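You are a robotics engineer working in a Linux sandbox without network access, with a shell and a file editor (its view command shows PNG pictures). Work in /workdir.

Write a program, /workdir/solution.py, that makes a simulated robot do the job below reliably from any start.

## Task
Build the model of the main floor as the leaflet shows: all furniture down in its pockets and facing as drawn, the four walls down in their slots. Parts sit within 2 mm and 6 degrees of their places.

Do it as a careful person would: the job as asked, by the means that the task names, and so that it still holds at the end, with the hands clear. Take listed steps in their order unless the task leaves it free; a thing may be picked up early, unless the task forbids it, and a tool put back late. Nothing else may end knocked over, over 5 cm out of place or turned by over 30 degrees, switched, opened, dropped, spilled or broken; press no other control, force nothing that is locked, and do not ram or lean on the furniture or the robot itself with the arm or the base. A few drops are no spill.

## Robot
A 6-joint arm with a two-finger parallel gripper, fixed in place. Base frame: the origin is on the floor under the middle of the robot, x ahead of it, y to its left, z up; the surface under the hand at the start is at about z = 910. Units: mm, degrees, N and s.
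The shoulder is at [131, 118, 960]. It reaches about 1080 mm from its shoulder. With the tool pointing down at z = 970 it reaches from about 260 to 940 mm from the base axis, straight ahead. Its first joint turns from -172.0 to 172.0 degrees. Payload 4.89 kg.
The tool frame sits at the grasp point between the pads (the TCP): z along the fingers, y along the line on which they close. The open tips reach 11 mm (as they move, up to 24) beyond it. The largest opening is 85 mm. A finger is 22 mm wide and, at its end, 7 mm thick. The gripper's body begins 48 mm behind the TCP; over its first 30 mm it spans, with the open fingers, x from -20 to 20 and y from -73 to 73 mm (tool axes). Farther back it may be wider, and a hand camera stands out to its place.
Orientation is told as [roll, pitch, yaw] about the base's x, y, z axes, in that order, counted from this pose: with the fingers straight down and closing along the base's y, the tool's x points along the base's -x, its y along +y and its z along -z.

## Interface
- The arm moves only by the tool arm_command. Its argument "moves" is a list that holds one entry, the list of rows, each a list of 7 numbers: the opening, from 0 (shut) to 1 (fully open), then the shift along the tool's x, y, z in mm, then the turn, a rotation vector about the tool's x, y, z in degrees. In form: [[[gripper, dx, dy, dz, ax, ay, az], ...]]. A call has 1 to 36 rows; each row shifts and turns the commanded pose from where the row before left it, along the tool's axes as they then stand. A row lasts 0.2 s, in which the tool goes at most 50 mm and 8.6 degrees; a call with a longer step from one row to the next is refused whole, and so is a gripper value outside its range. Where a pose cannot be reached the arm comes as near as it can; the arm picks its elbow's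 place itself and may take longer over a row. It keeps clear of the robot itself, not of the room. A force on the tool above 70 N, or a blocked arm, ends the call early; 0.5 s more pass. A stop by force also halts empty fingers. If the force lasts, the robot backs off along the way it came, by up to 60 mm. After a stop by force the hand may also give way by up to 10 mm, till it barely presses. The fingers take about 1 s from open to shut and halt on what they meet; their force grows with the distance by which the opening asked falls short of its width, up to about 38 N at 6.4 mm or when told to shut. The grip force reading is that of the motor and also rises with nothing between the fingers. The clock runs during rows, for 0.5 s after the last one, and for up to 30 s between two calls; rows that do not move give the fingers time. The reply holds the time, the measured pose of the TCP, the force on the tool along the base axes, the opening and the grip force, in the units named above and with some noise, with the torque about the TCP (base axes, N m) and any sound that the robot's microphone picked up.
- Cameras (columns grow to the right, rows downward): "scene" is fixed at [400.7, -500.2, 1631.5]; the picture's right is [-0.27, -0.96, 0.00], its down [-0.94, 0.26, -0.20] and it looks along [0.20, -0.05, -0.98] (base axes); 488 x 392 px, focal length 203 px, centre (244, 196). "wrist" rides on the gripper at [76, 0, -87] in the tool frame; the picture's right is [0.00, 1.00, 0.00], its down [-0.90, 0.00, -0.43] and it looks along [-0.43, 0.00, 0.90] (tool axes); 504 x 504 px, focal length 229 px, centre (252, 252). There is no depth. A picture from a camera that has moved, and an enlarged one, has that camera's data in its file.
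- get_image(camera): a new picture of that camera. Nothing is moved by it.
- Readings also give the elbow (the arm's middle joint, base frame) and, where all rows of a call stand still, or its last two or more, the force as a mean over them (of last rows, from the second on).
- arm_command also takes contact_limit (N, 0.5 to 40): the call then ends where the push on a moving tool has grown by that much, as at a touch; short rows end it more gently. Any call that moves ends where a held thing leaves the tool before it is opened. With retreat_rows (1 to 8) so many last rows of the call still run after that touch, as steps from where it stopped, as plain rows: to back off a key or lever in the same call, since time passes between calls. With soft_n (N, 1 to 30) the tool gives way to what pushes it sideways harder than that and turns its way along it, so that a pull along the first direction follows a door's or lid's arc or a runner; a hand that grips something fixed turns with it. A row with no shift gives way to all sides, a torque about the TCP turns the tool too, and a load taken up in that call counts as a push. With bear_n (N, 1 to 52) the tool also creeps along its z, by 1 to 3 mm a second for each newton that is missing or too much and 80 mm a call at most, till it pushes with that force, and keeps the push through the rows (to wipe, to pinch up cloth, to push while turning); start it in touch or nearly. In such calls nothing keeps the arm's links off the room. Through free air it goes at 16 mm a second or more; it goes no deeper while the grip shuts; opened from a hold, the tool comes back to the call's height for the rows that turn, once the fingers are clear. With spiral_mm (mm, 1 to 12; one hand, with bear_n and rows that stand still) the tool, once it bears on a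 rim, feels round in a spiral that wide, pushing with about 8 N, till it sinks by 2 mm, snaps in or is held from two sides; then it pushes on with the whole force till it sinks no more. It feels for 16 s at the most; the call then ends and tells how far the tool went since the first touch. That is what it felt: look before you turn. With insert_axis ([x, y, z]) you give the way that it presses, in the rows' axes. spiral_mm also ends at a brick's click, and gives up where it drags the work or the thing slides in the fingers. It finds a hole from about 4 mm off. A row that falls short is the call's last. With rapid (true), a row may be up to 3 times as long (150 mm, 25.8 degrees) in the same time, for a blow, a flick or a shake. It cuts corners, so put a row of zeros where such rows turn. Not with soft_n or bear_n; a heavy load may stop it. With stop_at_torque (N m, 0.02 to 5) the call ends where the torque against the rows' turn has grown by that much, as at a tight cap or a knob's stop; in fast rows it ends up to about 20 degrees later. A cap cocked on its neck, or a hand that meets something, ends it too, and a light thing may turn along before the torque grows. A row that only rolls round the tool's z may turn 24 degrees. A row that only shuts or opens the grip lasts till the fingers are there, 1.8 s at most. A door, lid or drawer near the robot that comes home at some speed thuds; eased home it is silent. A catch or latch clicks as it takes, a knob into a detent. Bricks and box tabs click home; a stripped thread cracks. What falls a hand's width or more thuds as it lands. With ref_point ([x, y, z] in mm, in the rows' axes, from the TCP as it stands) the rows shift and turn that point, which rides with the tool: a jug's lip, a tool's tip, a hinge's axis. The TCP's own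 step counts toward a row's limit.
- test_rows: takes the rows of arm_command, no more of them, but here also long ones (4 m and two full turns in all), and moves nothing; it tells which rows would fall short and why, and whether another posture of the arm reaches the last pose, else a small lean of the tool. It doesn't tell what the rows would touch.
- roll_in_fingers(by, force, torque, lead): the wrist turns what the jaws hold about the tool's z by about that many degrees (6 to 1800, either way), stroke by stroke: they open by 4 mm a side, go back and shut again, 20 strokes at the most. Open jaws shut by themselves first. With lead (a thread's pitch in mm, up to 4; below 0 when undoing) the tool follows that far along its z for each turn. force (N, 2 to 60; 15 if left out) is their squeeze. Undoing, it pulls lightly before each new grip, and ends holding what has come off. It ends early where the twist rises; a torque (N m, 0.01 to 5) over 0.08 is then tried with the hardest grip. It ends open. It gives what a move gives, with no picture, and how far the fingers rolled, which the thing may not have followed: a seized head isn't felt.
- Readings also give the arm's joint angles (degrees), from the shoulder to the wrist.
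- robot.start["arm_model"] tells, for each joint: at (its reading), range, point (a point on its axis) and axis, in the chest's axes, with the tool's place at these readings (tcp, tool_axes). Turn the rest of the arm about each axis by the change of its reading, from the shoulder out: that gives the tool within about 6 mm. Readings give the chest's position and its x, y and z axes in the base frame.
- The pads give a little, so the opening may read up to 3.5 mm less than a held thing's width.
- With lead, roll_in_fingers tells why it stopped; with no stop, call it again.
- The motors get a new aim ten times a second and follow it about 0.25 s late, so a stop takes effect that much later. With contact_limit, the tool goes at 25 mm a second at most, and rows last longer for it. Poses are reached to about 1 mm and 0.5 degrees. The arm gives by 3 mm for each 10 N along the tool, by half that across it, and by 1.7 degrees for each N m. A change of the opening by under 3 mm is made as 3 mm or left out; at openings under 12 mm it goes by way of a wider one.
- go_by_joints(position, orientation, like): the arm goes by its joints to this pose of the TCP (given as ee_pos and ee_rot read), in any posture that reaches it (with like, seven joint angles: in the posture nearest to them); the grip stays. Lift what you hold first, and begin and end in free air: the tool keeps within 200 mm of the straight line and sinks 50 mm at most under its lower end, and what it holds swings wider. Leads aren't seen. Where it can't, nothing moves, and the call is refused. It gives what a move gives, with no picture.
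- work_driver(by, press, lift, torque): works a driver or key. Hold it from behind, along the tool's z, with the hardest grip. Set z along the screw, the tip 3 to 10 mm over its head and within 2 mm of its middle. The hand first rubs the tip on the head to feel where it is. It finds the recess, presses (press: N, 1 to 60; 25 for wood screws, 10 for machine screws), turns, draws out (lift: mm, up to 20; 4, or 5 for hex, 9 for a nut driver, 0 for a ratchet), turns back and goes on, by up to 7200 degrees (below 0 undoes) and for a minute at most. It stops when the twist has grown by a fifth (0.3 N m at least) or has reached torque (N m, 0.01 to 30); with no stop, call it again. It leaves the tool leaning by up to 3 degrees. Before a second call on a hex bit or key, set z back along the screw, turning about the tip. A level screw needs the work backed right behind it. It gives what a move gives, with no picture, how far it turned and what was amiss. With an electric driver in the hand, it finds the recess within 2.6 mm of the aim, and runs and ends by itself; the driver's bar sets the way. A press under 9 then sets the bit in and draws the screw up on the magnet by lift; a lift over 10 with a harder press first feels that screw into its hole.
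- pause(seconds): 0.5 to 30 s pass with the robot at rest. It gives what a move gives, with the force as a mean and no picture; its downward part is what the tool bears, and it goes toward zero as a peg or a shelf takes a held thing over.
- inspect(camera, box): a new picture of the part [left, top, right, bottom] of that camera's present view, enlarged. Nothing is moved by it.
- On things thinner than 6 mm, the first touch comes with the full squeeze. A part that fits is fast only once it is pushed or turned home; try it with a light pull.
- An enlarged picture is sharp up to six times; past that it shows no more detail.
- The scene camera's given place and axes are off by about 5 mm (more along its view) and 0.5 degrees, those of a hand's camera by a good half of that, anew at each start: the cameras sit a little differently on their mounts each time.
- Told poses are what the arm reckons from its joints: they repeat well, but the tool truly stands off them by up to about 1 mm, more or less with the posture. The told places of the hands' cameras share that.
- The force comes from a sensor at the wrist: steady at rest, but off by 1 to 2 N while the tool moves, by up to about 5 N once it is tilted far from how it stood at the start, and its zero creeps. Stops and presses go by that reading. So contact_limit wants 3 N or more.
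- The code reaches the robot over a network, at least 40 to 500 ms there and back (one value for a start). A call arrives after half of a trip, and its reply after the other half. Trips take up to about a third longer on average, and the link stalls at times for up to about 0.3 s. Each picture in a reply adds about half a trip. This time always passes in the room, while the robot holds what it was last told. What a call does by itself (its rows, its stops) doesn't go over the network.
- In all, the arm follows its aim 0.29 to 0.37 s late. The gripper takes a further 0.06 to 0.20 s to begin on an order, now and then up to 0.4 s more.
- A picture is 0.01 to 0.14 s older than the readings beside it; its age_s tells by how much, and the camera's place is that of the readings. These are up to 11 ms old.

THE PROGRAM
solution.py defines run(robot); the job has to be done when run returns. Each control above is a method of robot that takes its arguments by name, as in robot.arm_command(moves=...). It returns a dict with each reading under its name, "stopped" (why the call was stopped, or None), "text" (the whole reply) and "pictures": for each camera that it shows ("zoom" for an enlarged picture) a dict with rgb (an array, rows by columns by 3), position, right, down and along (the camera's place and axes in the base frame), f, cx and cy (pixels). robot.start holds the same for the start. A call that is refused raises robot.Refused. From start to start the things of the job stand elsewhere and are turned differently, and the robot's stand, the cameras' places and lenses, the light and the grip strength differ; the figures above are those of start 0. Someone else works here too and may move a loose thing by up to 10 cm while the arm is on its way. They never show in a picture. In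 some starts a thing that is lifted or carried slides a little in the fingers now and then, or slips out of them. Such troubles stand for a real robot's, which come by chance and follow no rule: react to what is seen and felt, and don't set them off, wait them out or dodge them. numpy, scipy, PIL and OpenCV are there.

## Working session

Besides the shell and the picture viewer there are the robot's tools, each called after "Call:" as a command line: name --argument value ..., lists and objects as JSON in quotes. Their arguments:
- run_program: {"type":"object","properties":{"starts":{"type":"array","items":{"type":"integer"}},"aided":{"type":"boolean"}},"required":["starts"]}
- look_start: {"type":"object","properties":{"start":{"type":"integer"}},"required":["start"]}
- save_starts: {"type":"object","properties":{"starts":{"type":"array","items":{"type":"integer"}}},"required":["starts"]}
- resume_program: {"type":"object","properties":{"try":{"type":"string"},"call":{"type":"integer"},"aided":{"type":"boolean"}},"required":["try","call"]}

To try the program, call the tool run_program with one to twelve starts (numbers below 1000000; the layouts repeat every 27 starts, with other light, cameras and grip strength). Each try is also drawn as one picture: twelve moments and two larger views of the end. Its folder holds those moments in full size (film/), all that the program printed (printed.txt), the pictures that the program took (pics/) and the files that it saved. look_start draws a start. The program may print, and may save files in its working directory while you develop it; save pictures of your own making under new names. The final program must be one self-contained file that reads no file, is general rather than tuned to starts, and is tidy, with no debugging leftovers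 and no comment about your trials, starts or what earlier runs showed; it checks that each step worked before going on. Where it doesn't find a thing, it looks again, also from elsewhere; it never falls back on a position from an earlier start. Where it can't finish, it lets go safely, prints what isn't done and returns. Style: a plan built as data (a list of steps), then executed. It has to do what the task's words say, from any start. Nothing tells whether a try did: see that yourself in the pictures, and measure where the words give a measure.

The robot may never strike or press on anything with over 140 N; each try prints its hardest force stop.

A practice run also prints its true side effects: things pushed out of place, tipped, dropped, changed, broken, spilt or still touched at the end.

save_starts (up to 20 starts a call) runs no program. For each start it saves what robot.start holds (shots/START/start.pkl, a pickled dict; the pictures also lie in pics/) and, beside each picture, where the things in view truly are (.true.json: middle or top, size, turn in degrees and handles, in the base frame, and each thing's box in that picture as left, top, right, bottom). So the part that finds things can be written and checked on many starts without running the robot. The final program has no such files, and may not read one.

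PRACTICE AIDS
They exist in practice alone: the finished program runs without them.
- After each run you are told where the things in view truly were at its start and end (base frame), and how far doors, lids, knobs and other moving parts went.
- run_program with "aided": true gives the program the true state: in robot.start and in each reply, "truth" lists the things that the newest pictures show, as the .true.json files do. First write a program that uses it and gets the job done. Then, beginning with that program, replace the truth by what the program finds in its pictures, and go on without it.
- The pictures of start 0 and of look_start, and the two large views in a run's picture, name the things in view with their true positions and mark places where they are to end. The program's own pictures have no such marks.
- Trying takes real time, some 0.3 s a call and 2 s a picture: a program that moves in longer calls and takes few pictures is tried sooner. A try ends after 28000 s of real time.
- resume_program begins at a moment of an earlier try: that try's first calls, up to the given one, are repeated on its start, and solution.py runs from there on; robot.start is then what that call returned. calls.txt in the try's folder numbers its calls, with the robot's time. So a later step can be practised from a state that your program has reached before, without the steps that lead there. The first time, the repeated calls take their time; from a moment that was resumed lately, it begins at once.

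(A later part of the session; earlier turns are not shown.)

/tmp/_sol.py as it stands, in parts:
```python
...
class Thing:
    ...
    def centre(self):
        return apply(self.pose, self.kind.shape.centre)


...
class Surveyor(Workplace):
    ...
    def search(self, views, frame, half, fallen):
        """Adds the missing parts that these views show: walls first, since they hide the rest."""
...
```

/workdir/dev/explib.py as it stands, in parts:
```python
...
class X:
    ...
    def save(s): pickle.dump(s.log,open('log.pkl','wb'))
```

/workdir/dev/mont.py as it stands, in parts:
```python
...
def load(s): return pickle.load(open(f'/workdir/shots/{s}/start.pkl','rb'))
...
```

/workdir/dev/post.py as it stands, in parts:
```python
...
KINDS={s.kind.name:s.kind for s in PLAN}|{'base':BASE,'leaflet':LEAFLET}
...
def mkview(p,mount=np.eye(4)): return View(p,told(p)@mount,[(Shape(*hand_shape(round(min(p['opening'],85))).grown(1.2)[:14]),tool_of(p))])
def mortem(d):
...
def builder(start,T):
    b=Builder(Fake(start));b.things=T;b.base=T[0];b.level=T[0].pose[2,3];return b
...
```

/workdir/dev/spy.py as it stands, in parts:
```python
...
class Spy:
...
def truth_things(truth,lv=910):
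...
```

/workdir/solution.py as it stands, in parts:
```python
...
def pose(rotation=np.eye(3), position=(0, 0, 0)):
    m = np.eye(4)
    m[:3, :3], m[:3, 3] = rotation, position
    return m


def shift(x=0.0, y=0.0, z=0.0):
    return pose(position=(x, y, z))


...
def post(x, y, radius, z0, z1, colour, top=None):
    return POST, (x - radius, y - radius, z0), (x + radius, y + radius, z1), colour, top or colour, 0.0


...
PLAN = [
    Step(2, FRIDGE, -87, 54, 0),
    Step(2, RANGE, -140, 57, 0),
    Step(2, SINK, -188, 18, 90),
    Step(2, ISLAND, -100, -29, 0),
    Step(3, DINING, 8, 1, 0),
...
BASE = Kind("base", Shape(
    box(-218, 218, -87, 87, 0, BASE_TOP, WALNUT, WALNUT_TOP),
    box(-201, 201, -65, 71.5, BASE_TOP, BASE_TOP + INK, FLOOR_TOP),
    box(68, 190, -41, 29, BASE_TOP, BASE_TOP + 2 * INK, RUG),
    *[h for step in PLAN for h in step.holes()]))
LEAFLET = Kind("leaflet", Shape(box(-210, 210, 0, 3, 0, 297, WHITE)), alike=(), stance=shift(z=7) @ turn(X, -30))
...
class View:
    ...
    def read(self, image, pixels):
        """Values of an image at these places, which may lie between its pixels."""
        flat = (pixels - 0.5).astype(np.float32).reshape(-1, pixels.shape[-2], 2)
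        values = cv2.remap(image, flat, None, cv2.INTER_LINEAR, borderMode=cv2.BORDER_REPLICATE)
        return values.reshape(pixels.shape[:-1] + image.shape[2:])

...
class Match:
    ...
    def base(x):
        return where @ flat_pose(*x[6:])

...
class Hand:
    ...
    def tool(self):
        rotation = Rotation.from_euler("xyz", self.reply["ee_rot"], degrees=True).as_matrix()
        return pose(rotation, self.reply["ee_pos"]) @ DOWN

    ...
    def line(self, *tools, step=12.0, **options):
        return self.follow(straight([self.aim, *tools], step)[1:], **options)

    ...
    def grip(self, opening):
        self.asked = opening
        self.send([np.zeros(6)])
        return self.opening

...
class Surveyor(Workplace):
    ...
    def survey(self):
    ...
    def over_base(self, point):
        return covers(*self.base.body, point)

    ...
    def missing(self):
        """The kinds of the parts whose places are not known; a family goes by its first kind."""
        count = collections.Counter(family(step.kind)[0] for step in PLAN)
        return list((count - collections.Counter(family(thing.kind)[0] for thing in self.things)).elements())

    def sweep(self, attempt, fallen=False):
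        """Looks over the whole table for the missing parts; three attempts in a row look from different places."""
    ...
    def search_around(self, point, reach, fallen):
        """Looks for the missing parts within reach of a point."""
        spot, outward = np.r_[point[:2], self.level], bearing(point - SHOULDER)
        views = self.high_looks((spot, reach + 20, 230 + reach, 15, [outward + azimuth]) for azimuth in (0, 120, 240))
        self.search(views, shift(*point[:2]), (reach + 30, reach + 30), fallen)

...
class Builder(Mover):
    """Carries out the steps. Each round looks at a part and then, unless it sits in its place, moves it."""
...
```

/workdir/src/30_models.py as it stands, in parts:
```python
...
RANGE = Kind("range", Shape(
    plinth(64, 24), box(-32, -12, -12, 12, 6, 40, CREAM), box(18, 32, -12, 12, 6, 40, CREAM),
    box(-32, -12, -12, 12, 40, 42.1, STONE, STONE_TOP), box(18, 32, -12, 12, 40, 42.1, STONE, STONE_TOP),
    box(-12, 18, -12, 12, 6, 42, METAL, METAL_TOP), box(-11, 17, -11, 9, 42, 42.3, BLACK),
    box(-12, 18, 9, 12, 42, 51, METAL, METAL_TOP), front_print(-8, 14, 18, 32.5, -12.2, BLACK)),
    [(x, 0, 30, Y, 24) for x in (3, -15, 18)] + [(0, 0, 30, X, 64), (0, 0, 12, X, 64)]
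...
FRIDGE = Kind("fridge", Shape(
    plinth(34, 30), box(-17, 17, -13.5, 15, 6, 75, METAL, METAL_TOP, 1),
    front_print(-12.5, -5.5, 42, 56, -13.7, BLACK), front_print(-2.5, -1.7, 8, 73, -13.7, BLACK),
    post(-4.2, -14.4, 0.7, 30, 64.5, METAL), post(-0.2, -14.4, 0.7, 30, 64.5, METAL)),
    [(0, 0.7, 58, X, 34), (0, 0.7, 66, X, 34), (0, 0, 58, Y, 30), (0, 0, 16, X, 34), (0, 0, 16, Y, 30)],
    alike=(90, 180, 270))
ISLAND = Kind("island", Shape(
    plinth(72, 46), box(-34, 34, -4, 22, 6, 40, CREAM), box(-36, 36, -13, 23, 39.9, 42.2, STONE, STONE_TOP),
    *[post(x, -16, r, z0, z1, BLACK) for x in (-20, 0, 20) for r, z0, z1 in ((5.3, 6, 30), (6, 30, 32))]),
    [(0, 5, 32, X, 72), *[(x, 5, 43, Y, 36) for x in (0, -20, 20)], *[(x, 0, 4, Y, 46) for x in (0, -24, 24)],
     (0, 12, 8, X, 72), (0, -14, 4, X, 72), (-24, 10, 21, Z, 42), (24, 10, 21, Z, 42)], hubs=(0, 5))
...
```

```bash
cd /workdir; cat src/50_search.py src/40_match.py
```

```text
# ------------------------------------------------------ searching the table

def likeness(hue, colour, loose=1.0):
    """How well hues agree with a colour, from 0 to 1."""
    wanted = np.log(colour).astype(np.float32) @ TO_HUE
    glossy = np.isclose(colour, METAL_TOP).all(-1, keepdims=True)   # it mirrors a lamp or a dark ceiling
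    spread = np.float32((0.17 * loose, 0.03, 0.035)) + 0.17 * abs(wanted) + glossy * np.float32((0.4, 0.04, 0.02))
    return 1 / (1 + 0.5 * (((hue - wanted) / spread) ** 2).sum(-1)) ** 2


def grounded(shape, rotation):
    """The pose in which a shape, so turned, stands on z = 0 with its middle over the origin."""
    corners = apply(rotation, shape.corners)
    return shift(*-corners.mean(0)[:2], -corners[:, 2].min()) @ rotation


@functools.cache
def stances(kind):
    """The ways in which a kind can rest, upright first: furniture on a level top, a wall in a rest."""
    if kind.rest:
        return [kind.stance @ grounded(plate(kind), turn(Y, angle)) for angle in (0, 90, -90, 180)]
    hull, balls = ConvexHull(kind.shape.edges(2.0)[0]), balls_of(kind.shape)
    weight = np.average(balls[:, :3], axis=0, weights=balls[:, 3] ** 3)
    found = [kind.stance]
    for corners, (*normal, offset) in zip(hull.points[hull.simplices], hull.equations):
        shares = np.linalg.lstsq(np.c_[(corners[1:] - corners[0]).T, normal], weight - corners[0], rcond=None)[0][:2]
        known = max((stance @ turn(Z, angle))[2, :3] @ np.negative(normal) for stance in found for angle in kind.same)
        if shares.min() >= 0 and shares.sum() <= 1 and known < 0.93:
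            lying = pose(Rotation.align_vectors([-Z], [normal])[0].as_matrix())
            found.append(shift(*apply(lying, weight) * (-1, -1, 0) - offset * Z) @ lying)
    return found


@functools.cache
def ways_up(kind):
    """The poses in which a kind is looked for. A wall that has fallen may lean on something at any angle."""
    if not kind.rest:
        return stances(kind)
    leans = [turn(X, angle) for angle in (0, 18, 33, 46, 57, 68, 79, 90)]
    leans += [turn(Y, angle) @ turn(X, 90) for angle in np.degrees(np.array([12, 24]) / plate(kind).hi[0, 0])]
    poses = [grounded(plate(kind), lean) for lean in leans]
    return [kind.stance, *poses, shift(z=35) @ poses[7]]


@functools.cache
def pattern(kind, way_up):
    """What shows of a kind from above: (x, y, z, direction) on its flat edges, and (x, y, z, colour) on its tops."""
    stance = ways_up(kind)[way_up]
    bodies = [(kind.shape, stance)]
    if kind.rest:
        bodies = [(plate(kind), stance)] if way_up else [*bodies, (kind.rest.shape, pose())]
    middle, radius = apply(stance, kind.shape.centre), kind.shape.radius + 15
    blank = dict(rgb=np.zeros((120, 120, 3), np.uint8), f=60 * 2000 / radius, cx=60, cy=60)
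    edges = []
    for azimuth in (45, 135, 225, 315, None):
        lean = pose() if azimuth is None else turn(heading(azimuth), 18)
        view = View(blank, shift(*middle) @ lean @ shift(z=2000) @ DOWN)
        for body in bodies:
            found = Outline(view, *body, [other for other in bodies if other is not body], radius / 25)
            edges += [(*p, bearing(w)) for p, w in zip(found.points, found.ways) if abs(w[2]) < 0.6]
    depth, body, _, colour = view.cast(bodies, view.pixels)
    inset = ndimage.distance_transform_cdt((body >= 0).reshape(120, 120), "taxicab").ravel()
    inner = inset >= min(3, inset.max())
    tops = np.c_[view.eye + view.rays(view.pixels[inner]) * depth[inner, None], colour[inner]]
    if kind.rest and not way_up:    # the wall's narrow top counts as much as its rest, whose colour a floor may have
        tops = np.repeat(tops, np.where(tops[:, 2] > WALL_HEIGHT / 2, 5, 1), axis=0)
    return [rows[(len(rows) * (SCATTER[:count, 0] + 1) / 2).astype(int)]
            for rows, count in ((np.array(edges), 60), (tops, 30))]


class Chart:
    """Views laid onto level planes over a part of the table: what lies in a plane agrees between them."""

    def __init__(self, views, frame, half, cell):
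        self.corner, self.cell = frame @ shift(-half[0], -half[1]), cell
        self.size = tuple(int(2 * h / cell) + 1 for h in half)
        self.sheets, self.layers = [(view, self.features(view)) for view in views], {}

    def features(self, view):
        """For each pixel, times its weight: hue, clearness of an edge by its doubled direction, and one."""
        gx, gy = (slope / np.exp(view.tone) for slope in view.slopes)
        gx, gy = (g - cv2.GaussianBlur(g, (0, 0), 4) for g in (gx, gy))
        xx, xy, yy = (gx * gx).sum(2), (gx * gy).sum(2), (gy * gy).sum(2)
        strength, angle = xx + yy, np.arctan2(2 * xy, xx - yy).ravel() / 2
        strength *= np.clip(2 * strength / (ndimage.maximum_filter(strength, 5) + 1e-9), 0, 1) ** 2
        clear = cv2.dilate(strength / (strength + view.grain ** 2), np.ones((2, 2))).ravel()
        across, pixels = np.c_[np.cos(angle), np.sin(angle)], view.pixels
        slant = (across * (pixels - view.middle)).sum(1) / view.f
        normal = np.c_[across, -slant] @ view.camera[:3, :3].T @ self.corner[:3, :2]
        doubled = 2 * np.arctan2(normal[:, 0], -normal[:, 1])
        steep = np.maximum(-unit(view.rays(pixels))[:, 2], 0)
        scale = (view.eye[2] - self.corner[2, 3]) / view.f
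        weight = view.enlarge(view.coarse[1]).ravel() * steep ** 3 / max(scale / self.cell, 0.4)
        sheet = np.c_[view.hue.reshape(-1, 3), clear * np.cos(doubled), clear * np.sin(doubled), np.ones(len(clear))]
        sheet = (sheet * weight[:, None]).astype(np.float32).reshape(*view.rgb.shape[:2], 6)
        blur = 0.5 * self.cell / scale
        gain = np.array([1, 1, 1, max(blur, 1), max(blur, 1), 1], np.float32)
        return cv2.GaussianBlur(sheet, (0, 0), blur) * gain

    def layer(self, height):
        """The mean of the views' features in the plane so far above the table."""
        height = 2 * self.cell * round(height / 2 / self.cell)
        if height not in self.layers:
            total = np.zeros((*self.size[::-1], 6), np.float32)
            for view, sheet in self.sheets:
                plane = (inv(view.camera) @ self.corner @ shift(z=height))[:3, [0, 1, 3]] * (self.cell, self.cell, 1)
                to_pixels = np.c_[np.eye(3)[:, :2] * view.f, np.r_[view.middle - 0.5, 1]] @ plane
                ahead = np.add.outer(np.arange(self.size[1]) * plane[2, 1], np.arange(self.size[0]) * plane[2, 0])
                flat = cv2.warpPerspective(sheet, to_pixels, self.size, flags=cv2.INTER_LINEAR | cv2.WARP_INVERSE_MAP)
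                total += flat * (ahead + plane[2, 2] > 0)[..., None]
            self.layers[height] = np.ascontiguousarray((total / (total[..., 5:] + 0.05)).transpose(2, 0, 1))
        return self.layers[height]

    def spots(self):
        return apply(self.corner, lattice(*(np.arange(n) * self.cell for n in self.size[::-1]), [0])[:, [1, 0, 2]])

    def proposals(self, kind, way_up=0, floor=0):
        """The poses at which a kind shows one way up, on a floor so far above the table; the best first."""
        edges, tops = pattern(kind, way_up)
        radius = norm(edges[:, :2], axis=1).max()
        pad = int(max(radius, norm(tops[:, :2], axis=1).max()) / self.cell) + 2
        padded = functools.cache(lambda height, channel: np.pad(self.layer(height)[channel], pad))
        agreeing = functools.cache(lambda height, *colour: np.pad(
            likeness(self.layer(height)[:3].transpose(1, 2, 0), colour) * self.layer(height)[5], pad))
        period = 360 if way_up else 360 / len(kind.same)
        best, best_yaw = np.zeros((2, *self.size[::-1]), np.float32)

        def add(total, image, factor, x, y):
            i, j = np.round(apply(turn(Z, yaw), (x, y, 0))[:2] / self.cell).astype(int) + pad
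            cv2.scaleAdd(image[j:j + self.size[1], i:i + self.size[0]], factor, total, dst=total)

        for yaw in spaced(0, period, min(12, np.degrees(1.8 * self.cell / radius))):
            edge, colour = np.zeros((2, *best.shape), np.float32)
            for x, y, z, way in edges:
                for channel, factor in enumerate(heading(2 * (way + yaw))[:2], 3):
                    add(edge, padded(round(z + floor), channel), factor / len(edges), x, y)
            for x, y, z, *tint in tops:
                add(colour, agreeing(round(z + floor), *tint), 1 / len(tops), x, y)
            score = np.maximum(edge, 0) * (colour + 0.15)
            best_yaw[score > best] = yaw
            best = np.maximum(best, score)
        peaks = np.flatnonzero((best == ndimage.maximum_filter(best, 7)) & (best > 0.01))
        peaks = peaks[np.argsort(-best.ravel()[peaks])][:300]
        return [shift(*self.spots[i] + floor * Z) @ turn(Z, bearing(self.corner[:, 0]) + best_yaw.ravel()[i])
                @ ways_up(kind)[way_up] for i in peaks]


def clashes(shape, where, bodies, depth=3.0):
    """Whether a shape would reach so deep into one of the bodies."""
    return room_for(carried(where[None], balls_of(shape)), bodies, 1.0)[0] < -depth


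def covers(shape, where, point):
    """Whether a point lies above or below a level body."""
    return shape.distance(apply(inv(where), [point]) * (1, 1, 0) + Z)[0] < 0


def best_views(views, shape, where, others, count):
    """The views that show most of a shape, and most finely."""
    points = apply(where, shape.edges(shape.radius / 3)[0])

    def worth(view):
        pixels, depth = view.project(points)
        shown = view.holds(pixels).mean()
        return shown and shown * (1 - hidden(points, view.eye, [*others, *view.screens])) * view.f / depth.mean()

    worths = np.array([worth(view) for view in views])
    return [views[i] for i in np.argsort(-worths)[:count] if worths[i] > 0.25 * worths.max()]


def hidden(points, eye, bodies):
    """The share of these points that the bodies hide from the eye."""
    covered = np.zeros(len(points), bool)
    for shape, where in bodies:
        covered |= shape.cast(apply(inv(where), eye), (points - eye) @ where[:3, :3])[0] < 0.99
    return covered.mean()


def colour_fit(views, shape, where, others):
    """How well a shape's colours agree with the views, from 0 to 1; each colour counts by the root of its area."""
    agreements, tints = [np.zeros(0)], [np.zeros(0)]
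    for view in views:
        corners = view.project(apply(where, shape.corners))[0]
        lo, hi = np.clip([corners.min(0), corners.max(0)], 1, view.size - 1)
        pixels = lo + (hi - lo) * (SCATTER[:900, :2] + 1) / 2
        _, body, face, colour = view.cast([(shape, where), *others, *view.screens], pixels)
        own = body == 0
        if own.any():
            upward = abs(where[2, face[own] % 3]) > 0.7
            seen = view.read(view.hue, pixels[own])
            agreements.append(np.where(upward, likeness(seen, colour[own]), likeness(seen, colour[own], 1.7)))
            tints.append(colour[own].sum(1))
    _, group, sizes = np.unique(np.hstack(tints), return_inverse=True, return_counts=True)
    weight = 1 / np.sqrt(sizes[group] + 10)
    return weight @ np.hstack(agreements) / (weight.sum() + 1e-9)


def likelihood(views, shape, match, others):
    """How well a match is borne out by edges and colours; true ones come to about 0.6."""
    return match.support * min(match.count / 70, 1) * (0.35 + colour_fit(views, shape, match.pose, others)) ** 0.5


def spot_leaflet(view, ahead, level):
    """How well, at best, the leaflet's drawings correlate with a view, and in which pose."""
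    x, z = lattice(spaced(-210, 210, 5), spaced(0, 297, 5)).T
    dark = np.max([((x0 < x) & (x < x1) & (z0 < z) & (z < z1)) * d for x0, x1, z0, z1, d in LEAFLET_DRAWINGS], axis=0)
    x, z, dark = (a.reshape(21, 4, 15, 4).mean((1, 3)).ravel() for a in (x, z, dark))
    points = apply(LEAFLET.stance, np.c_[x, 0 * x, z])
    image, free = cv2.GaussianBlur(-view.tone.mean(2), (0, 0), view.f / 130), view.enlarge(view.coarse[1])

    def agreement(around, out, facing):
        feet = np.array([about_axis(angle, out, level) for angle in around])
        pixels = view.project(apply(turn(Z, facing - 90), points) + feet[:, None])[0]
        shown = view.holds(pixels) * view.read(free, pixels) + 1e-6
        a, b = (v - np.average(v, 1, shown)[:, None] for v in (view.read(image, pixels), dark + 0 * shown))
        scores = (shown * a * b).sum(1) / np.sqrt((shown * (a * a + 0.01)).sum(1) * (shown * b * b).sum(1) + 1)
        return max(zip(scores * np.sqrt(shown.mean(1)), around, itertools.repeat(out), itertools.repeat(facing)))

    best = max(agreement(ahead + np.arange(-60, 60, 1.2), out, ahead + facing)
               for out in range(550, 1300, 22) for facing in range(-45, 46, 15))
    for zoom in (1, 0.4):
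        _, around, out, facing = best
        best = max(agreement(around + zoom * np.linspace(-2, 2, 9), out + zoom * more, facing + zoom * turned)
                   for more in range(-24, 25, 8) for turned in range(-12, 13, 3))
    score, around, out, facing = best
    return score, flat_pose(*about_axis(around, out, level), facing - 90) @ LEAFLET.stance


def spot_edge(view, ahead):
    """Direction and distance of the table's near edge, seen from the arm's first axis, and how clear it is."""
    _, free, spots = view.coarse
    table = cv2.resize(likeness(view.hue, (1, 1, 1)), free.shape[::-1], interpolation=cv2.INTER_AREA)
    near = free & (norm(spots[..., :2] - view.eye[:2], axis=2) < 450)
    table, spots, best = table[near], spots[near] - SHOULDER, []
    distances = np.arange(150, 420, 3)
    for towards in ahead + np.arange(-35, 36):
        beyond = spots @ heading(towards) - distances[:, None]
        inside, outside = (((side * beyond > 0) & (side * beyond < 40)) for side in (1, -1))
        step = inside @ table / (inside.sum(1) + 10) - (outside @ table + 10) / (outside.sum(1) + 10)
        best.append((step.max(), towards, distances[step.argmax()]))
    clear, towards, distance = max(best)
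    return towards, distance, clear

# ------------------------------------------------- matching models to pictures

TO_HUE = np.array([[1 / 3, 1, 0], [1 / 3, -1, 1], [1 / 3, 0, -1]], np.float32)
TABLE_SPREAD = np.array([0.25, 0.035, 0.035])
SCATTER = (np.arange(1, 2001)[:, None] * np.sqrt([2, 3, 5, 7, 11, 13])) % 1 * 2 - 1    # evenly over -1 to 1


class View:
    """A picture, the pose of its camera, and the bodies, such as the fingers, that screen parts of it off."""

    def __init__(self, picture, camera, screens=()):
        self.camera, self.screens = camera, list(screens)
        self.f, self.middle = picture["f"], np.array([picture["cx"], picture["cy"]])
        self.rgb = picture["rgb"]
        self.size = np.array(self.rgb.shape[1::-1])
        smooth = cv2.GaussianBlur(self.rgb.astype(np.float32), (0, 0), 0.7)
        self.tone = np.log(smooth + 12)
        self.slopes = [cv2.Sobel(smooth, -1, *d, scale=1 / 8) for d in ((1, 0), (0, 1))]
        relative = np.hypot(*self.slopes) / (smooth + 12)
        self.grain = max(2.5 * np.percentile(norm(relative, axis=2), 35), 0.012)

    @property
    def eye(self):
        return self.camera[:3, 3]

    @property
    def pixels(self):
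        return lattice(np.arange(self.size[1]), np.arange(self.size[0]))[:, ::-1] + 0.5

    def enlarge(self, image):
        return cv2.resize(image.astype(np.float32), tuple(self.size), interpolation=cv2.INTER_LINEAR)

    def coarse(self):
        """On a coarse grid: the tone, where no screen is, and where the rays meet the table's level."""
        size = self.size // 8
        pixels = (lattice(np.arange(size[1]), np.arange(size[0]))[:, ::-1] + 0.5) * self.size / size
        rays = self.rays(pixels)
        spots = self.eye + rays * ((TABLE_HEIGHT - self.eye[2]) / np.minimum(rays[:, 2], -1e-3))[:, None]
        free = ndimage.minimum_filter((self.cast(self.screens, pixels)[1] < 0).reshape(size[::-1]), 3)
        return cv2.resize(self.tone, tuple(size), interpolation=cv2.INTER_AREA), free, spots.reshape(*size[::-1], 3)

    def hue(self):
        """Lightness, redness and yellowness of each pixel, against the bare table around it."""
        tone, free, spots = self.coarse
        tone = tone @ TO_HUE
        out = norm(spots[..., :2] - SHOULDER[:2], axis=2)
        plain = np.exp(-(np.hypot(*np.gradient(tone[..., 0])) / 0.04) ** 2)
        likely = (free * plain * np.where((out > 320) & (out < 1050), 1, 0.02) + 1e-6)[..., None]
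        some = tone.reshape(-1, 3)[::7]
        votes = np.exp(-(((some[:, None] - some) / TABLE_SPREAD) ** 2).sum(2)) @ likely.ravel()[::7]
        table = some[np.argmax(votes * np.exp(some[:, 0] - 4 * some[:, 2]))]
        for width in (14, 7):
            weight = likely * np.exp(-(((tone - table) / TABLE_SPREAD) ** 2).sum(2, keepdims=True))
            total, share = (ndimage.gaussian_filter(a, (width, width, 0)) for a in (weight * tone, weight))
            table = (total + 0.02 * table) / (share + 0.02)
        return self.tone @ TO_HUE - self.enlarge(table)

    def project(self, points):
        local = (points - self.eye) @ self.camera[:3, :3]
        depth = np.maximum(local[..., 2], 1.0)
        return self.middle + self.f * local[..., :2] / depth[..., None], depth

    def rays(self, pixels):
        return np.c_[(pixels - self.middle) / self.f, np.ones(len(pixels))] @ self.camera[:3, :3].T

    def holds(self, pixels, margin=2):
        return ((pixels > margin) & (pixels < self.size - margin)).all(-1)

    def read(self, image, pixels):
        """Values of an image at these places, which may lie between its pixels."""
        flat = (pixels - 0.5).astype(np.float32).reshape(-1, pixels.shape[-2], 2)
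        values = cv2.remap(image, flat, None, cv2.INTER_LINEAR, borderMode=cv2.BORDER_REPLICATE)
        return values.reshape(pixels.shape[:-1] + image.shape[2:])

    def cast(self, bodies, pixels):
        """For each pixel: depth, number of the body (-1: none), its face and its colour."""
        rays = self.rays(pixels)
        depth, body = np.full(len(rays), np.inf), np.full(len(rays), -1)
        face, colour = np.zeros(len(rays), int), np.ones((len(rays), 3))
        ways = unit(rays)
        for i, (shape, where) in enumerate(bodies):
            centre = apply(where, shape.centre) - self.eye
            near = np.flatnonzero(centre @ centre - (ways @ centre) ** 2 < shape.radius ** 2)
            if len(near):
                rotation = where[:3, :3]
                d, f = shape.cast((self.eye - where[:3, 3]) @ rotation, rays[near] @ rotation)
                first = d < depth[near]
                at = near[first]
                depth[at], body[at], face[at] = d[first], i, f[first]
                colour[at] = shape.colours[(abs(rotation[2, f[first] % 3]) > 0.7).astype(int), f[first] // 3]
        return depth, body, face, colour


class Outline:
    """The points at which a shape's edges should show in a view, and what the picture has there."""

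    def __init__(self, view, shape, where, others=(), step=1.5):
        self.view = view
        points, ways, pieces = shape.edges(step, apply(inv(where), view.eye))
        points, ways = apply(where, points), ways @ where[:3, :3].T
        pixels, depth = view.project(points)
        along = view.project(points + 0.1 * ways)[0] - pixels
        length = 10 * norm(along, axis=1) * depth / view.f      # falls to 0 for an edge seen end-on
        keep = view.holds(pixels, 3) & (length > 0.02)
        points, ways, pieces, pixels, depth, along, length = (
            a[keep] for a in (points, ways, pieces, pixels, depth, along, length))
        across = unit(along) @ [[0, 1], [-1, 0]]
        bodies = [(shape, where), *others, *view.screens]
        probes = pixels + np.array([-0.1, 0.1, -2.0, 2.0])[:, None, None] * across
        hit, body, face, colour = (a.reshape(4, len(points), *a.shape[1:])
                                   for a in view.cast(bodies, probes.reshape(-1, 2)))
        hit = np.minimum(hit, 1e4)
        label = body * 3 + face % 3 + 1000 * colour.sum(2)
        shows = (hit[:2].min(0) > depth - 0.5) & (abs(hit[:2] - depth).min(0) < 2.5)
        jump = abs(hit[0] - hit[1]) > 2.5
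        is_edge = jump | (label[0] != label[1])
        free = (body[:2] == 0).any(0) & (body < len(bodies) - len(view.screens)).all(0)
        keep = shows & is_edge & free
        outward = np.where(hit[0] < hit[1], 1.0, -1.0)
        plane = unit(np.cross(ways, points - view.eye))
        plane *= np.sign((plane @ view.camera[:3, :2] * across).sum(1))[:, None]
        rounding = shape.bevel[pieces] * (abs(plane @ where[:3, :3]).sum(1) - 1) * jump
        self.points = (points - plane * (outward * rounding)[:, None])[keep]
        self.pixels, self.depth = view.project(self.points)
        self.across, self.ways = across[keep], ways[keep]
        self.pieces = pieces[keep]
        step_in_tone = np.log(colour[1] / colour[0]).mean(1)[keep]
        self.sign = np.sign(step_in_tone) * (abs(step_in_tone) > 0.5)
        lone = (label[0] == label[2]) & (label[1] == label[3])
        sharp = jump | (shape.bevel[pieces] == 0)
        self.weight = (np.where(lone, 1.0, 0.15) * np.where(sharp, 1.0, 0.2) * np.minimum(length / 0.25, 1))[keep]

    def jacobian(self, frame):
        """Pixels by which each point moves across its edge for mm and degrees in a frame."""
        view = self.view
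        slant = (self.across * (self.pixels - view.middle)).sum(1) / view.f
        push = np.c_[self.across, -slant] @ view.camera[:3, :3].T @ frame[:3, :3]
        push *= (view.f / self.depth)[:, None]
        return np.c_[push, np.radians(np.cross(apply(inv(frame), self.points), push))]

    def profiles(self, offsets):
        """Slope of the picture across the edge at these offsets, and how clear it is (0 to 1)."""
        view, n = self.view, self.across[:, None]
        at = self.pixels[:, None] + offsets[:, None] * n
        gx, gy = (view.read(s, at) for s in view.slopes)
        normal, sideways = gx * n[..., :1] + gy * n[..., 1:], gy * n[..., :1] - gx * n[..., 1:]
        slope = np.sqrt(np.maximum((normal ** 2).sum(2) - 3 * (sideways ** 2).sum(2), 0))
        strongest = ndimage.maximum_filter1d(slope, 1 + 2 * int(2.6 / (offsets[1] - offsets[0])))
        slope *= (normal.sum(2) * self.sign[:, None] >= 0) & view.holds(at, 1)
        contrast = (slope / np.exp(view.read(view.tone, at).mean(2))) ** 2
        no_halo = np.clip(2.5 * slope / (strongest + 1e-6) - 0.4, 0, 1)
        return slope, no_halo * contrast / (contrast + view.grain ** 2)

    def peaks(self, reach):
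        """Offset of the nearest clear edge in the picture, and how clear it is."""
        offsets = np.arange(-reach - 2.5, reach + 2.6, 0.5)
        slope, clear, offsets = (a[..., 4:-4] for a in (*self.profiles(offsets), offsets))
        left, top, right = slope[:, :-2], slope[:, 1:-1], slope[:, 2:]
        worth = ((top >= left) & (top > right)) * clear[:, 1:-1]
        best = (worth * top ** 0.3 / (1 + (offsets[1:-1] / reach) ** 2)).argmax(1)
        left, top, right, worth = (a[np.arange(len(best)), best] for a in (left, top, right, worth))
        fine = 0.25 * (right - left) / np.maximum(2 * top - left - right, 1e-6)
        return offsets[best + 1] + np.clip(fine, -0.25, 0.25), worth


@dataclass
class Match:
    """A pose found in pictures: the share of its edges that show, and its information matrix."""
    pose: np.ndarray
    support: float = 0.0
    count: float = 0.0
    information: np.ndarray = field(default_factory=lambda: np.zeros((6, 6)))

    def evidence(self, chance=0.35):
        """Edges that show count for the pose, and edges that should show but do not count against it."""
        return self.count * (self.support - chance)


def align(views, shape, where, spread, others=(), frame=None, step=1.5, rounds=4, search=True):
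    """Fits a pose to the views. It may stray by about spread (mm, degrees) along a frame's axes."""
    frame = pose(position=apply(where, shape.centre)) if frame is None else frame
    spread = np.asarray(spread, float)
    change = np.zeros(6)

    def moved():
        return frame @ to_pose(change * spread) @ inv(frame) @ where

    def outlines():
        found = [Outline(v, shape, moved(), others, step) for v in views]
        found = [o for o in found if len(o.points)]
        return found, [o.jacobian(frame) * spread for o in found]

    for width in ((1.5, 0.4) if search else ()):
        found, jacobians = outlines()
        change += best_change(found, jacobians, width) if found else 0
    match = Match(where)
    for i in range(rounds):
        found, jacobians = outlines()
        if not found:
            return match
        offset, clear = np.hstack([o.peaks(3.0 if i < rounds / 2 else 2.0) for o in found])
        weight, jacobian = np.hstack([o.weight for o in found]), np.vstack(jacobians)
        more = np.zeros(6)
        for tolerance in (1.5, 1.0, 0.7, 0.6):
            misfit = offset - jacobian @ more
            trust = weight * clear / (1 + (misfit / tolerance) ** 2) ** 2
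            information = jacobian.T @ (jacobian * trust[:, None])
            more = np.linalg.solve(information + np.eye(6), jacobian.T @ (trust * offset) - change)
        change += more
        support = weight @ (clear * np.exp(-(misfit / 1.3) ** 2)) / weight.sum()
        scale = np.maximum(spread, 1e-9)
        match = Match(moved(), support, weight.sum(), information / np.outer(scale, scale))
        if i and abs(jacobian @ more).max() < 0.3:
            break
    return match


def support_apart(views, shape, where, others):
    """The support for a pose when each view may be a little off, as the arm's told poses are."""
    matches = [align([view], shape, where, (0.5, 0.5, 0.5, 0.3, 0.3, 0.3), others, where, shape.radius / 25)
               for view in views]
    return np.average([match.support for match in matches], weights=[match.count + 1 for match in matches])


def best_change(outlines, jacobians, width):
    """Among changes of up to width spreads, the one that lays most edges on edges of the picture."""
    tables = []
    for outline, jacobian in zip(outlines, jacobians):
        reach = int(min(1.3 * width * norm(jacobian, axis=1).max(), 60)) + 3
        clear = outline.profiles(np.arange(-reach, reach + 1.0))[1]
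        clear -= 0.6 * ndimage.uniform_filter1d(clear, 11, axis=1)
        tables.append((clear * outline.weight[:, None], reach, jacobian.astype(np.float32)))
    best = np.zeros(6)
    for zoom, count in ((1.0, 1200), (0.3, 300), (0.1, 200)):
        tries = np.vstack([best, best + zoom * width * SCATTER[:count]]).astype(np.float32)
        total = 0
        for clear, reach, jacobian in tables:
            soft = ndimage.gaussian_filter1d(clear, max(0.7, 0.08 * zoom * reach), axis=1)
            at = np.clip(jacobian @ tries.T + (reach + 0.5), 0, 2 * reach).astype(int)
            total = total + np.take_along_axis(soft, at, 1).sum(0)
        best = tries[np.argmax(total)].astype(float)
    return best
```

```bash
cd /workdir; cat src/70_hand.py dev/lib.py; cat dev/p_drop.py; head -c 600 dev/_states.py; echo; cat dev/states.py; nproc; free -g | head -2; ls runs/*/log.pkl | wc -l; ls -la runs/*/log.pkl | tail -5
```

```text
# ------------------------------------------------------ driving the robot

class Trouble(Exception):
    """Something did not go as it should."""


def camera_of(picture):
    u, _, v = np.linalg.svd(np.c_[picture["right"], picture["down"], picture["along"]])
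    return pose(u @ v, picture["position"])


class Hand:
    """The robot, moved by poses in the base frame."""

    def __init__(self, robot):
        self.robot, self.reply = robot, robot.start
        self.aim, self.asked = self.tool, WIDEST    # the commanded pose, as well as it is known, and opening
        self.lens = inv(self.tool) @ camera_of(robot.start["pictures"]["wrist"])
        self.focal = robot.start["pictures"]["wrist"]["f"]
        self.mount = np.eye(4)      # the camera's true pose, seen from its told pose

    @property
    def tool(self):
        rotation = Rotation.from_euler("xyz", self.reply["ee_rot"], degrees=True).as_matrix()
        return pose(rotation, self.reply["ee_pos"]) @ DOWN

    @property
    def joints(self):
        return joints_for(self.tool)

    @property
    def opening(self):
        return float(np.clip(self.reply["opening"], 0, WIDEST))

    def send(self, rows, **options):
        grip = float(np.clip(self.asked / WIDEST, 0, 1))
        try:
            self.reply = self.robot.arm_command(moves=[[[grip, *map(float, row)] for row in rows]], **options)
        except self.robot.Refused as refusal:
            raise Trouble(f"a move was refused: {refusal}") from None
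        return self.reply["stopped"]

    def follow(self, tools, **options):
        """Goes through these poses, a row for each, and comes to rest. Returns why it stopped, if it did."""
        aims = [self.aim, *tools, tools[-1], tools[-1]]
        rows = [to_vector(inv(a) @ b) for a, b in zip(aims, aims[1:])]
        for first in range(0, len(rows), 36):
            stopped = self.send(rows[first:first + 36], **options)
            if stopped or gap(self.tool, aims[min(first + 36, len(rows))])[0] > 15:
                self.aim = self.tool
                return stopped or "the arm fell short"
        self.aim = blend(tools[-1], self.tool, min(0.5 + gap(aims[0], tools[-1])[0] / 200, 1))
        return None

    def line(self, *tools, step=12.0, **options):
        return self.follow(straight([self.aim, *tools], step)[1:], **options)

    def travel(self, joints, space):
        """Follows a route, the more slowly the less room it has."""
        tools, pace = arm_at(joints)[0], np.clip(1.2 * space.room(joints)[0], 14, 46)
        rows = [self.aim]
        for tool, following, step in zip(tools, tools[1:], ndimage.minimum_filter1d(pace, 7)):
            distance, angle = gap(rows[-1], following)
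            if max(distance, angle / 0.17) > step:
                rows.append(tool)
        return self.follow(straight([*rows, tools[-1]], 47)[1:])

    def feel_in(self):
        """Feels round in a spiral, pushing lightly downward, till the load sinks into its hole."""
        self.send([np.zeros(6)] * 3, bear_n=9, spiral_mm=3, insert_axis=(-self.tool[2, :3]).tolist())
        self.aim = self.tool

    def grip(self, opening):
        self.asked = opening
        self.send([np.zeros(6)])
        return self.opening

    def picture(self, target, radius):
        """A view from the hand's camera, enlarged to so many mm around the target."""
        x, y, depth = apply(inv(self.tool @ self.lens @ self.mount), target)
        half = float(np.clip(self.focal * radius * norm((x, y, depth)) / depth ** 2, 42, 251))
        u, v = np.clip(252 + self.focal * np.array([x, y]) / depth, half, 504 - half).tolist()
        picture = self.robot.inspect(camera="wrist", box=[u - half, v - half, u + half, v + half])["pictures"]["zoom"]
        fingers = Shape(*hand_shape(round(self.opening)).grown(1.2)[:14])
        return View(picture, camera_of(picture) @ self.mount, [(fingers, self.tool)])
import glob,pickle,sys,time,json
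from PIL import Image
sys.path.insert(0,'/workdir/dev')
from mont import mont
import numpy as np
np.set_printoptions(suppress=True,linewidth=170,precision=2)
_src=''.join(open(f).read() for f in sorted(glob.glob('/workdir/src/*.py')))
open('/tmp/_sol.py','w').write(_src)
exec(compile(_src,'/tmp/_sol.py','exec'))
def told(p):
    R=np.c_[p['right'],p['down'],p['along']];u,_,vt=np.linalg.svd(R);return pose(u@vt,p['position'])
def save(ims,n=4,name='m'): Image.fromarray(mont(ims,n)).save(f'/workdir/view/{name}.png')
def overlay(view,shape,where,others=(),k=1,step=1.,im=None,gain=1.):
    if im is None: im=cv2.resize((view.rgb*gain).clip(0,255).astype(np.uint8),None,fx=k,fy=k,interpolation=cv2.INTER_CUBIC)
    o=Outline(view,shape,where,others,step)
    if not len(o.points): return im
    off,cl=o.peaks(2.)
    for p,d,c in zip(o.pixels,off,cl):
        cv2.circle(im,tuple(((p*k-.5)*16).astype(int)),12,(0,255,0) if c>.4 and abs(d)<1 else (255,0,0),-1,cv2.LINE_AA,4)
    return im
def run(robot):
    robot=Spy(robot);b=Builder(robot);h=b.hand
    b.things=truth_things(robot.start['truth']);b.base=b.things[0];b.edge=(b.ahead,200.)
    def where(name,near):
        robot.get_image(camera='scene')
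        c=[t for t in robot.last_truth if t['name']=='model '+name]
        return c
    k=0
    for t in [t for t in b.things if t.kind in (CHAIR,LAMP,COFFEE,DINING)]:
        try:
            s=b.site(t,t.pose);be=next(filter(None,(s.berth(g) for g in grasps_of(t.kind)[:6])),None)
            if not be: continue
            H=(150,150,60,150,40,150,60)[k%7];k+=1
            before=[tuple(x['centre']) for x in where(t.kind.name,0)]
            h.asked=be.opening;b.go(be.clear);h.line(be.tool,step=5,contact_limit=6);h.grip(0)
            r=h.line(shift(z=H)@be.tool,step=12);op=h.opening
            h.grip(be.opening);robot.pause(seconds=1.5)
            aft=[x for x in where(t.kind.name,0) if tuple(x['centre']) not in before]
            print(t.kind.name,H,'op %.0f'%op,(r or '')[:45],[(np.array(x['centre'])-t.centre).round() for x in aft])
            for x in aft: t.pose=shift(*(np.array(x['centre'])-t.centre)*(1,1,0))@t.pose
        except Trouble as e: print(e)
    print(robot.last_truth[1])
STATES=[{'name': '022_start0', 'n': 365, 'ee': [562.4, -348.0, 1214.7], 'things': [('base', [[-0.71157, 0.70261, 0.0, 559.83297], [-0.70261, -0.71157, 0.0, -379.22589], [0.0, 0.0, 1.0, 910.85135], [0.0, 0.0, 0.0, 1.0]], None), ('leaflet', [[-0.69938, 0.61899, 0.35737, 961.76417], [-0.71475, -0.60568, -0.34969, -382.37519], [0.0, -0.5, 0.86603, 919.99944], [0.0, 0.0, 0.0, 1.0]], None), ('fridge', [[-0.71157, 0.70261, 0.0, 659.68091], [-0.70261, -0.71157, 0.0, -356.5237], [0.0, 0.0, 1.0, 924.85135], [0.0, 0.0, 0.0, 1.0]], 0), ('range', [[-0.71157, 0.70261, 0.0, 699.50216], [-0.70261, -0.71157, 0
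# writes dev/_states.py: the builder's state at the wall phase of the 022 runs
exec(open('/workdir/dev/post.py').read());exec(open('/workdir/dev/layouts.py').read().split('\n',1)[1])
import re
out=[]
for s in (0,4,11,15,29,35):
    d=f'022_start{s}';log,start,mount,T=mortem(d);txt=open(f'/workdir/runs/{d}/full.txt').read();calls=calls_of(d)
    n=int(re.search(r'\[(\d+) p\d+ \d+s\] examine \d \S+ mirror wall',txt)[1])
    things=[(t.kind.name,t.pose.round(5).tolist(),None) for t in T[:2]]
    for i,x in enumerate(PLAN):
        if x.kind.rest:
            m=re.search(r'examine 1 \S+ '+x.kind.name+r' \[\s*(\S+)\s+(\S+)\s+\S+\] yaw (\S+)',txt);v=[float(a) for a in m.groups()]
            if s==0 and x.kind is MIRROR_WALL: v=[631,-630,-157]
            things.append((x.kind.name,(flat_pose(v[0],v[1],T[0].pose[2,3],v[2])@x.kind.stance).round(5).tolist(),None))
        elif not(s==11 and x.kind is COFFEE): things.append((x.kind.name,(T[0].pose@x.place).round(5).tolist(),i))
        else: things.append((x.kind.name,[t for t in T if t.kind is COFFEE][0].pose.round(5).tolist(),None))
    p=log[0];ee=[c[2]['ee_pos'] for c in calls[:n] if 'ee_pos' in c[2]][-1]
    e=re.search(r'edge \[\s*(\S+)\s+(\S+)\s*\]',txt)
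    out.append(dict(name=d,n=n,ee=ee,things=things,mount=mount.round(6).tolist(),edge=(float(e[1]),float(e[2])),lens=(inv(tool_of(p))@told(p)).round(6).tolist(),focal=start['wrist']['f'],scene=list(map(float,start['scene']['position']))))
    print(d,n,ee)
open('/workdir/dev/_states.py','w').write('STATES='+repr(out)+'\n')
2
               total        used        free      shared  buff/cache   available
Mem:               3           0           3           0           0           3
71
-rw-r--r-- 1 agent agent 20852707 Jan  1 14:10 runs/032_start85/log.pkl
-rw-r--r-- 1 agent agent 25963478 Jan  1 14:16 runs/032_start89/log.pkl
-rw-r--r-- 1 agent agent 27600229 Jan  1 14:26 runs/032_start92/log.pkl
-rw-r--r-- 1 agent agent 19907084 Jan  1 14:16 runs/032_start95/log.pkl
-rw-r--r-- 1 agent agent 17165155 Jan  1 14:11 runs/032_start96/log.pkl
```

```bash
cd /workdir; cp solution.py dev/solution_033.py; cp -r src dev/src_033; cat > dev/p_look.py <<'E'
def run(robot):
    robot=Spy(robot);r=robot.pause(seconds=.5)
    pics={c:robot.get_image(camera=c)['pictures'][c] for c in('scene','wrist')}
    robot.start=dict(r,pictures=pics)
    b=Builder(robot);h=b.hand;h.grip(40);h.line(shift(z=1150-h.tool[2,3])@h.tool)
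    b.sweep=lambda *a,**k:None
    b.survey();b.unseen=[]
    print('base',b.base.centre,'leaflet',b.things[1].centre,b.things[1].pose)
    print([t for t in robot.truth.values() if 'sink' in t['name'] or 'leaf' in t['name']])
    seen={}
    for (n,c),t in robot.truth.items():
        if 'sink' not in n: seen[n,tuple(np.round(np.array(c)/20))]=t
    for t in truth_things(list(seen.values()),b.level):
        if t.kind not in (BASE,LEAFLET):
            if b.over_base(t.centre):
                t.step=next(s for s in PLAN if s.kind is t.kind);t.pose=b.base.pose@t.step.place
            b.things.append(t)
    print([k.name for k in b.missing()])
    marks=[]
    del b.sweep
    f=b.search;b.search=lambda views,frame,half,fallen:marks.append((len(robot.log)-len(views),len(robot.log),frame,half))
    for reach in (130,250): b.search_around(np.array([780.,260,930]),reach,True)
    for a in range(3): b.sweep(a,True)
    print([(m[:2]) for m in marks])
    pickle.dump((robot.log,list(robot.truth.values()),robot.start['pictures'],h.mount,[(t.kind.name,t.pose) for t in b.things],robot.calls,marks,b.edge),open('log.pkl','wb'))
E
cat src/*.py dev/spy.py dev/p_look.py > solution.py; python3 -c "import ast;ast.parse(open('solution.py').read())"
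```

```text
(no output)
```

Call:
resume_program --try "034_start8107" --call 111 --aided true

```text
start 8107: the program ran to its end; ended at 552 s after 136 calls; force stops 0; side effects: none; picture: runs/035_start8107/film.png
truly, at the start (base frame, mm): model base middle [689.0, -60.0, 920.0], turned -88.0 degrees; model sink counter middle [753.0, 390.0, 935.0], turned -94.0 degrees; model range middle [620.0, 407.0, 935.0], turned 39.0 degrees; model fridge middle [478.0, -176.0, 947.0], turned -97.0 degrees; model island middle [815.0, 300.0, 931.0], turned -80.0 degrees; model dining table middle [533.0, 351.0, 928.0], turned -11.0 degrees; model chair middle [449.0, -296.0, 931.0], turned 148.0 degrees; model chair middle [533.0, -16.0, 931.0], turned 8.0 degrees; model chair middle [480.0, 231.0, 931.0], turned 93.0 degrees; model sofa middle [919.0, -499.0, 929.0], turned 157.0 degrees; model coffee table middle [558.0, -315.0, 921.0], turned 39.0 degrees; model lamp table middle [771.0, -454.0, 933.0], turned -171.0 degrees; model mirror wall middle [848.0, -221.0, 977.0], turned -87.0 degrees; model cupboard wall middle [827.0, 4.0, 977.0], turned -92.0 degrees; model wide window wall middle [703.0, 225.0, 977.0], turned 32.0 degrees; model three window wall middle [666.0, -392.0, 977.0], turned 9.0 degrees
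truly, at the end (base frame, mm): model base middle [689.0, -60.0, 920.0], turned -88.0 degrees; model sink counter middle [831.0, 246.0, 922.0], turned 8.0 degrees; model range middle [742.0, 82.0, 949.0], turned -88.0 degrees; model fridge middle [740.0, 29.0, 961.0], turned -88.0 degrees; model island middle [815.0, 307.0, 931.0], turned -81.0 degrees; model dining table middle [533.0, 351.0, 928.0], turned -11.0 degrees; model chair middle [449.0, -296.0, 931.0], turned 148.0 degrees; model chair middle [533.0, -16.0, 931.0], turned 8.0 degrees; model chair middle [480.0, 231.0, 931.0], turned 93.0 degrees; model sofa middle [919.0, -499.0, 929.0], turned 157.0 degrees; model coffee table middle [558.0, -315.0, 921.0], turned 39.0 degrees; model lamp table middle [771.0, -454.0, 933.0], turned -171.0 degrees; model mirror wall middle [848.0, -221.0, 977.0], turned -87.0 degrees; model cupboard wall middle [827.0, 4.0, 977.0], turned -92.0 degrees; model wide window wall middle [703.0, 225.0, 977.0], turned 32.0 degrees; model three window wall middle [666.0, -392.0, 977.0], turned 9.0 degrees
base [688.99 -58.89 922.04] leaflet [ 978.15  291.65 1046.48] [[ -0.02   0.87   0.5  902.61]
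 [ -1.    -0.02  -0.01 293.03]
 [  0.    -0.5    0.87 918.63]
 [  0.     0.     0.     1.  ]]
[{'name': 'model sink counter', 'centre': [831.0, 246.0, 922.0], 'size': [102.0, 24.0, 51.0], 'yaw': 8.0, 'tilt': 90, 'foot_top_z': [910.0, 934.0]}]
['sink counter']
[(13, 16), (16, 19), (19, 33), (33, 50), (50, 67)]
```

```bash
cd /workdir; cp dev/solution_033.py solution.py; ls runs/035_start8107 | head; cat > dev/q1.py <<'E'
exec(open('/workdir/dev/post.py').read())
log,start,mount,T=mortem('035_start8107')
save([cv2.resize(log[i]['rgb'],(420,420)) for i in range(13,19)],3)
E
python3 dev/q1.py
```

```text
calls.txt
film
film.png
log.pkl
pics
printed.txt
solution.py
```

View /workdir/view/m.png

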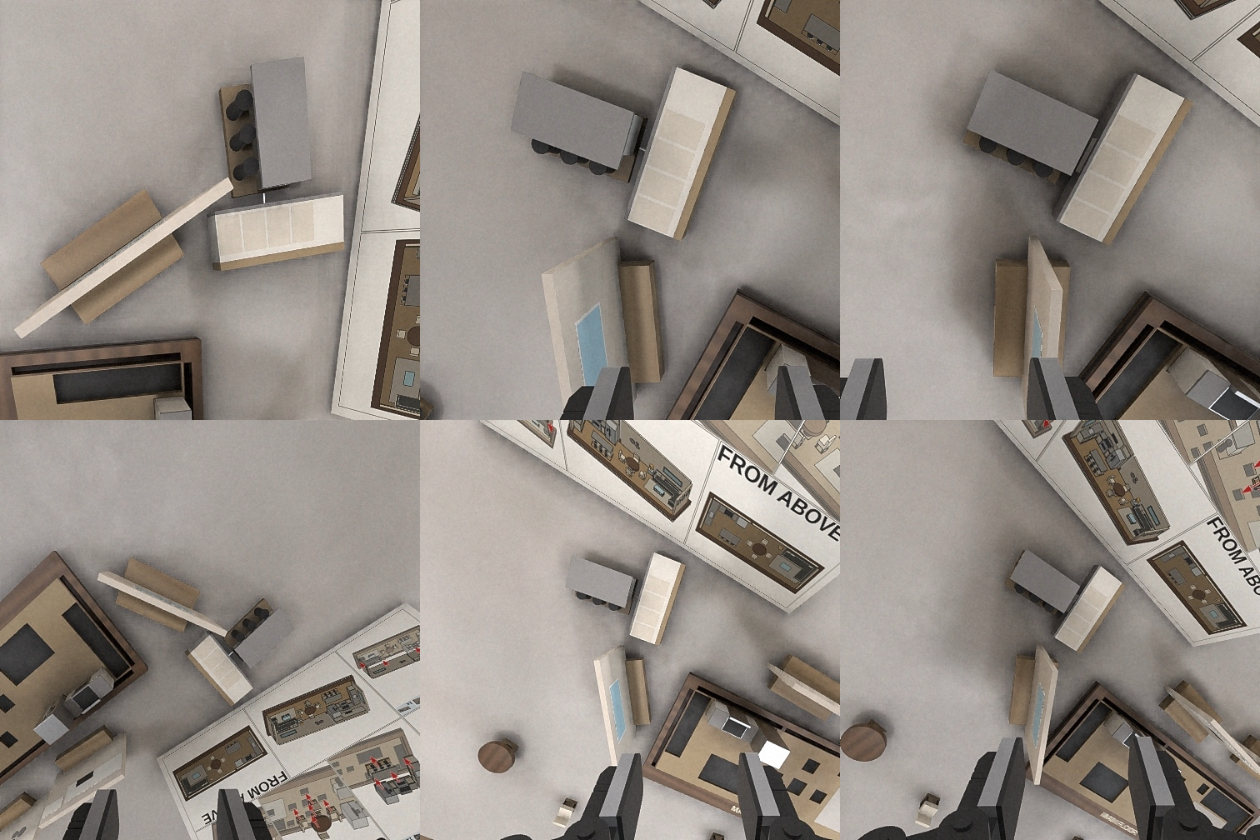

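```bash
cd /workdir; cat > dev/q2.py <<'E'
exec(open('/workdir/dev/post.py').read())
L=pickle.load(open('/workdir/runs/035_start8107/log.pkl','rb'));marks,edge=L[6:]
log,truth,start,mount=L[:4]
for p in log: p['rgb']=cv2.imdecode(p['rgb'],1)
def setup(dy):
    T=[]
    th=L[4]
    for i,(n,w) in enumerate(th):
        k=KINDS[th[i+1][0]].rest if n=='wall rest' else KINDS[n]
        T.append(Thing(k,w.copy()))
    b=builder(start,T);b.edge=edge
    for t in T:
        if t.kind in(FRIDGE,RANGE): t.step=next(s for s in PLAN if s.kind is t.kind)
        if t.kind is ISLAND: t.pose=shift(y=dy)@t.pose
    return b
if __name__=='__main__':
  for dy in (0,-7):
    for a,z,frame,half in marks[:3]:
        b=setup(dy);n=len(b.things);t0=time.time()
        b.search([mkview(p,mount) for p in log[a:z]],frame,half,True)
        print(dy,a,[(t.kind.name,t.centre.round(),t.pose[2,:3].round(2)) for t in b.things[n:]],round(time.time()-t0))
E
python3 dev/q2.py
```

```text
0 13 [('sink counter', array([831., 247., 924.]), array([ 0.  , -1.  ,  0.01]))] 10
0 16 [('sink counter', array([831., 247., 924.]), array([ 0., -1.,  0.]))] 12
0 19 [('sink counter', array([830., 247., 924.]), array([-0.  , -1.  ,  0.01]))] 19
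-7 13 [] 21
-7 16 [('sink counter', array([837., 203., 924.]), array([ 0.  , -1.  , -0.01]))] 24
-7 19 [] 29
```

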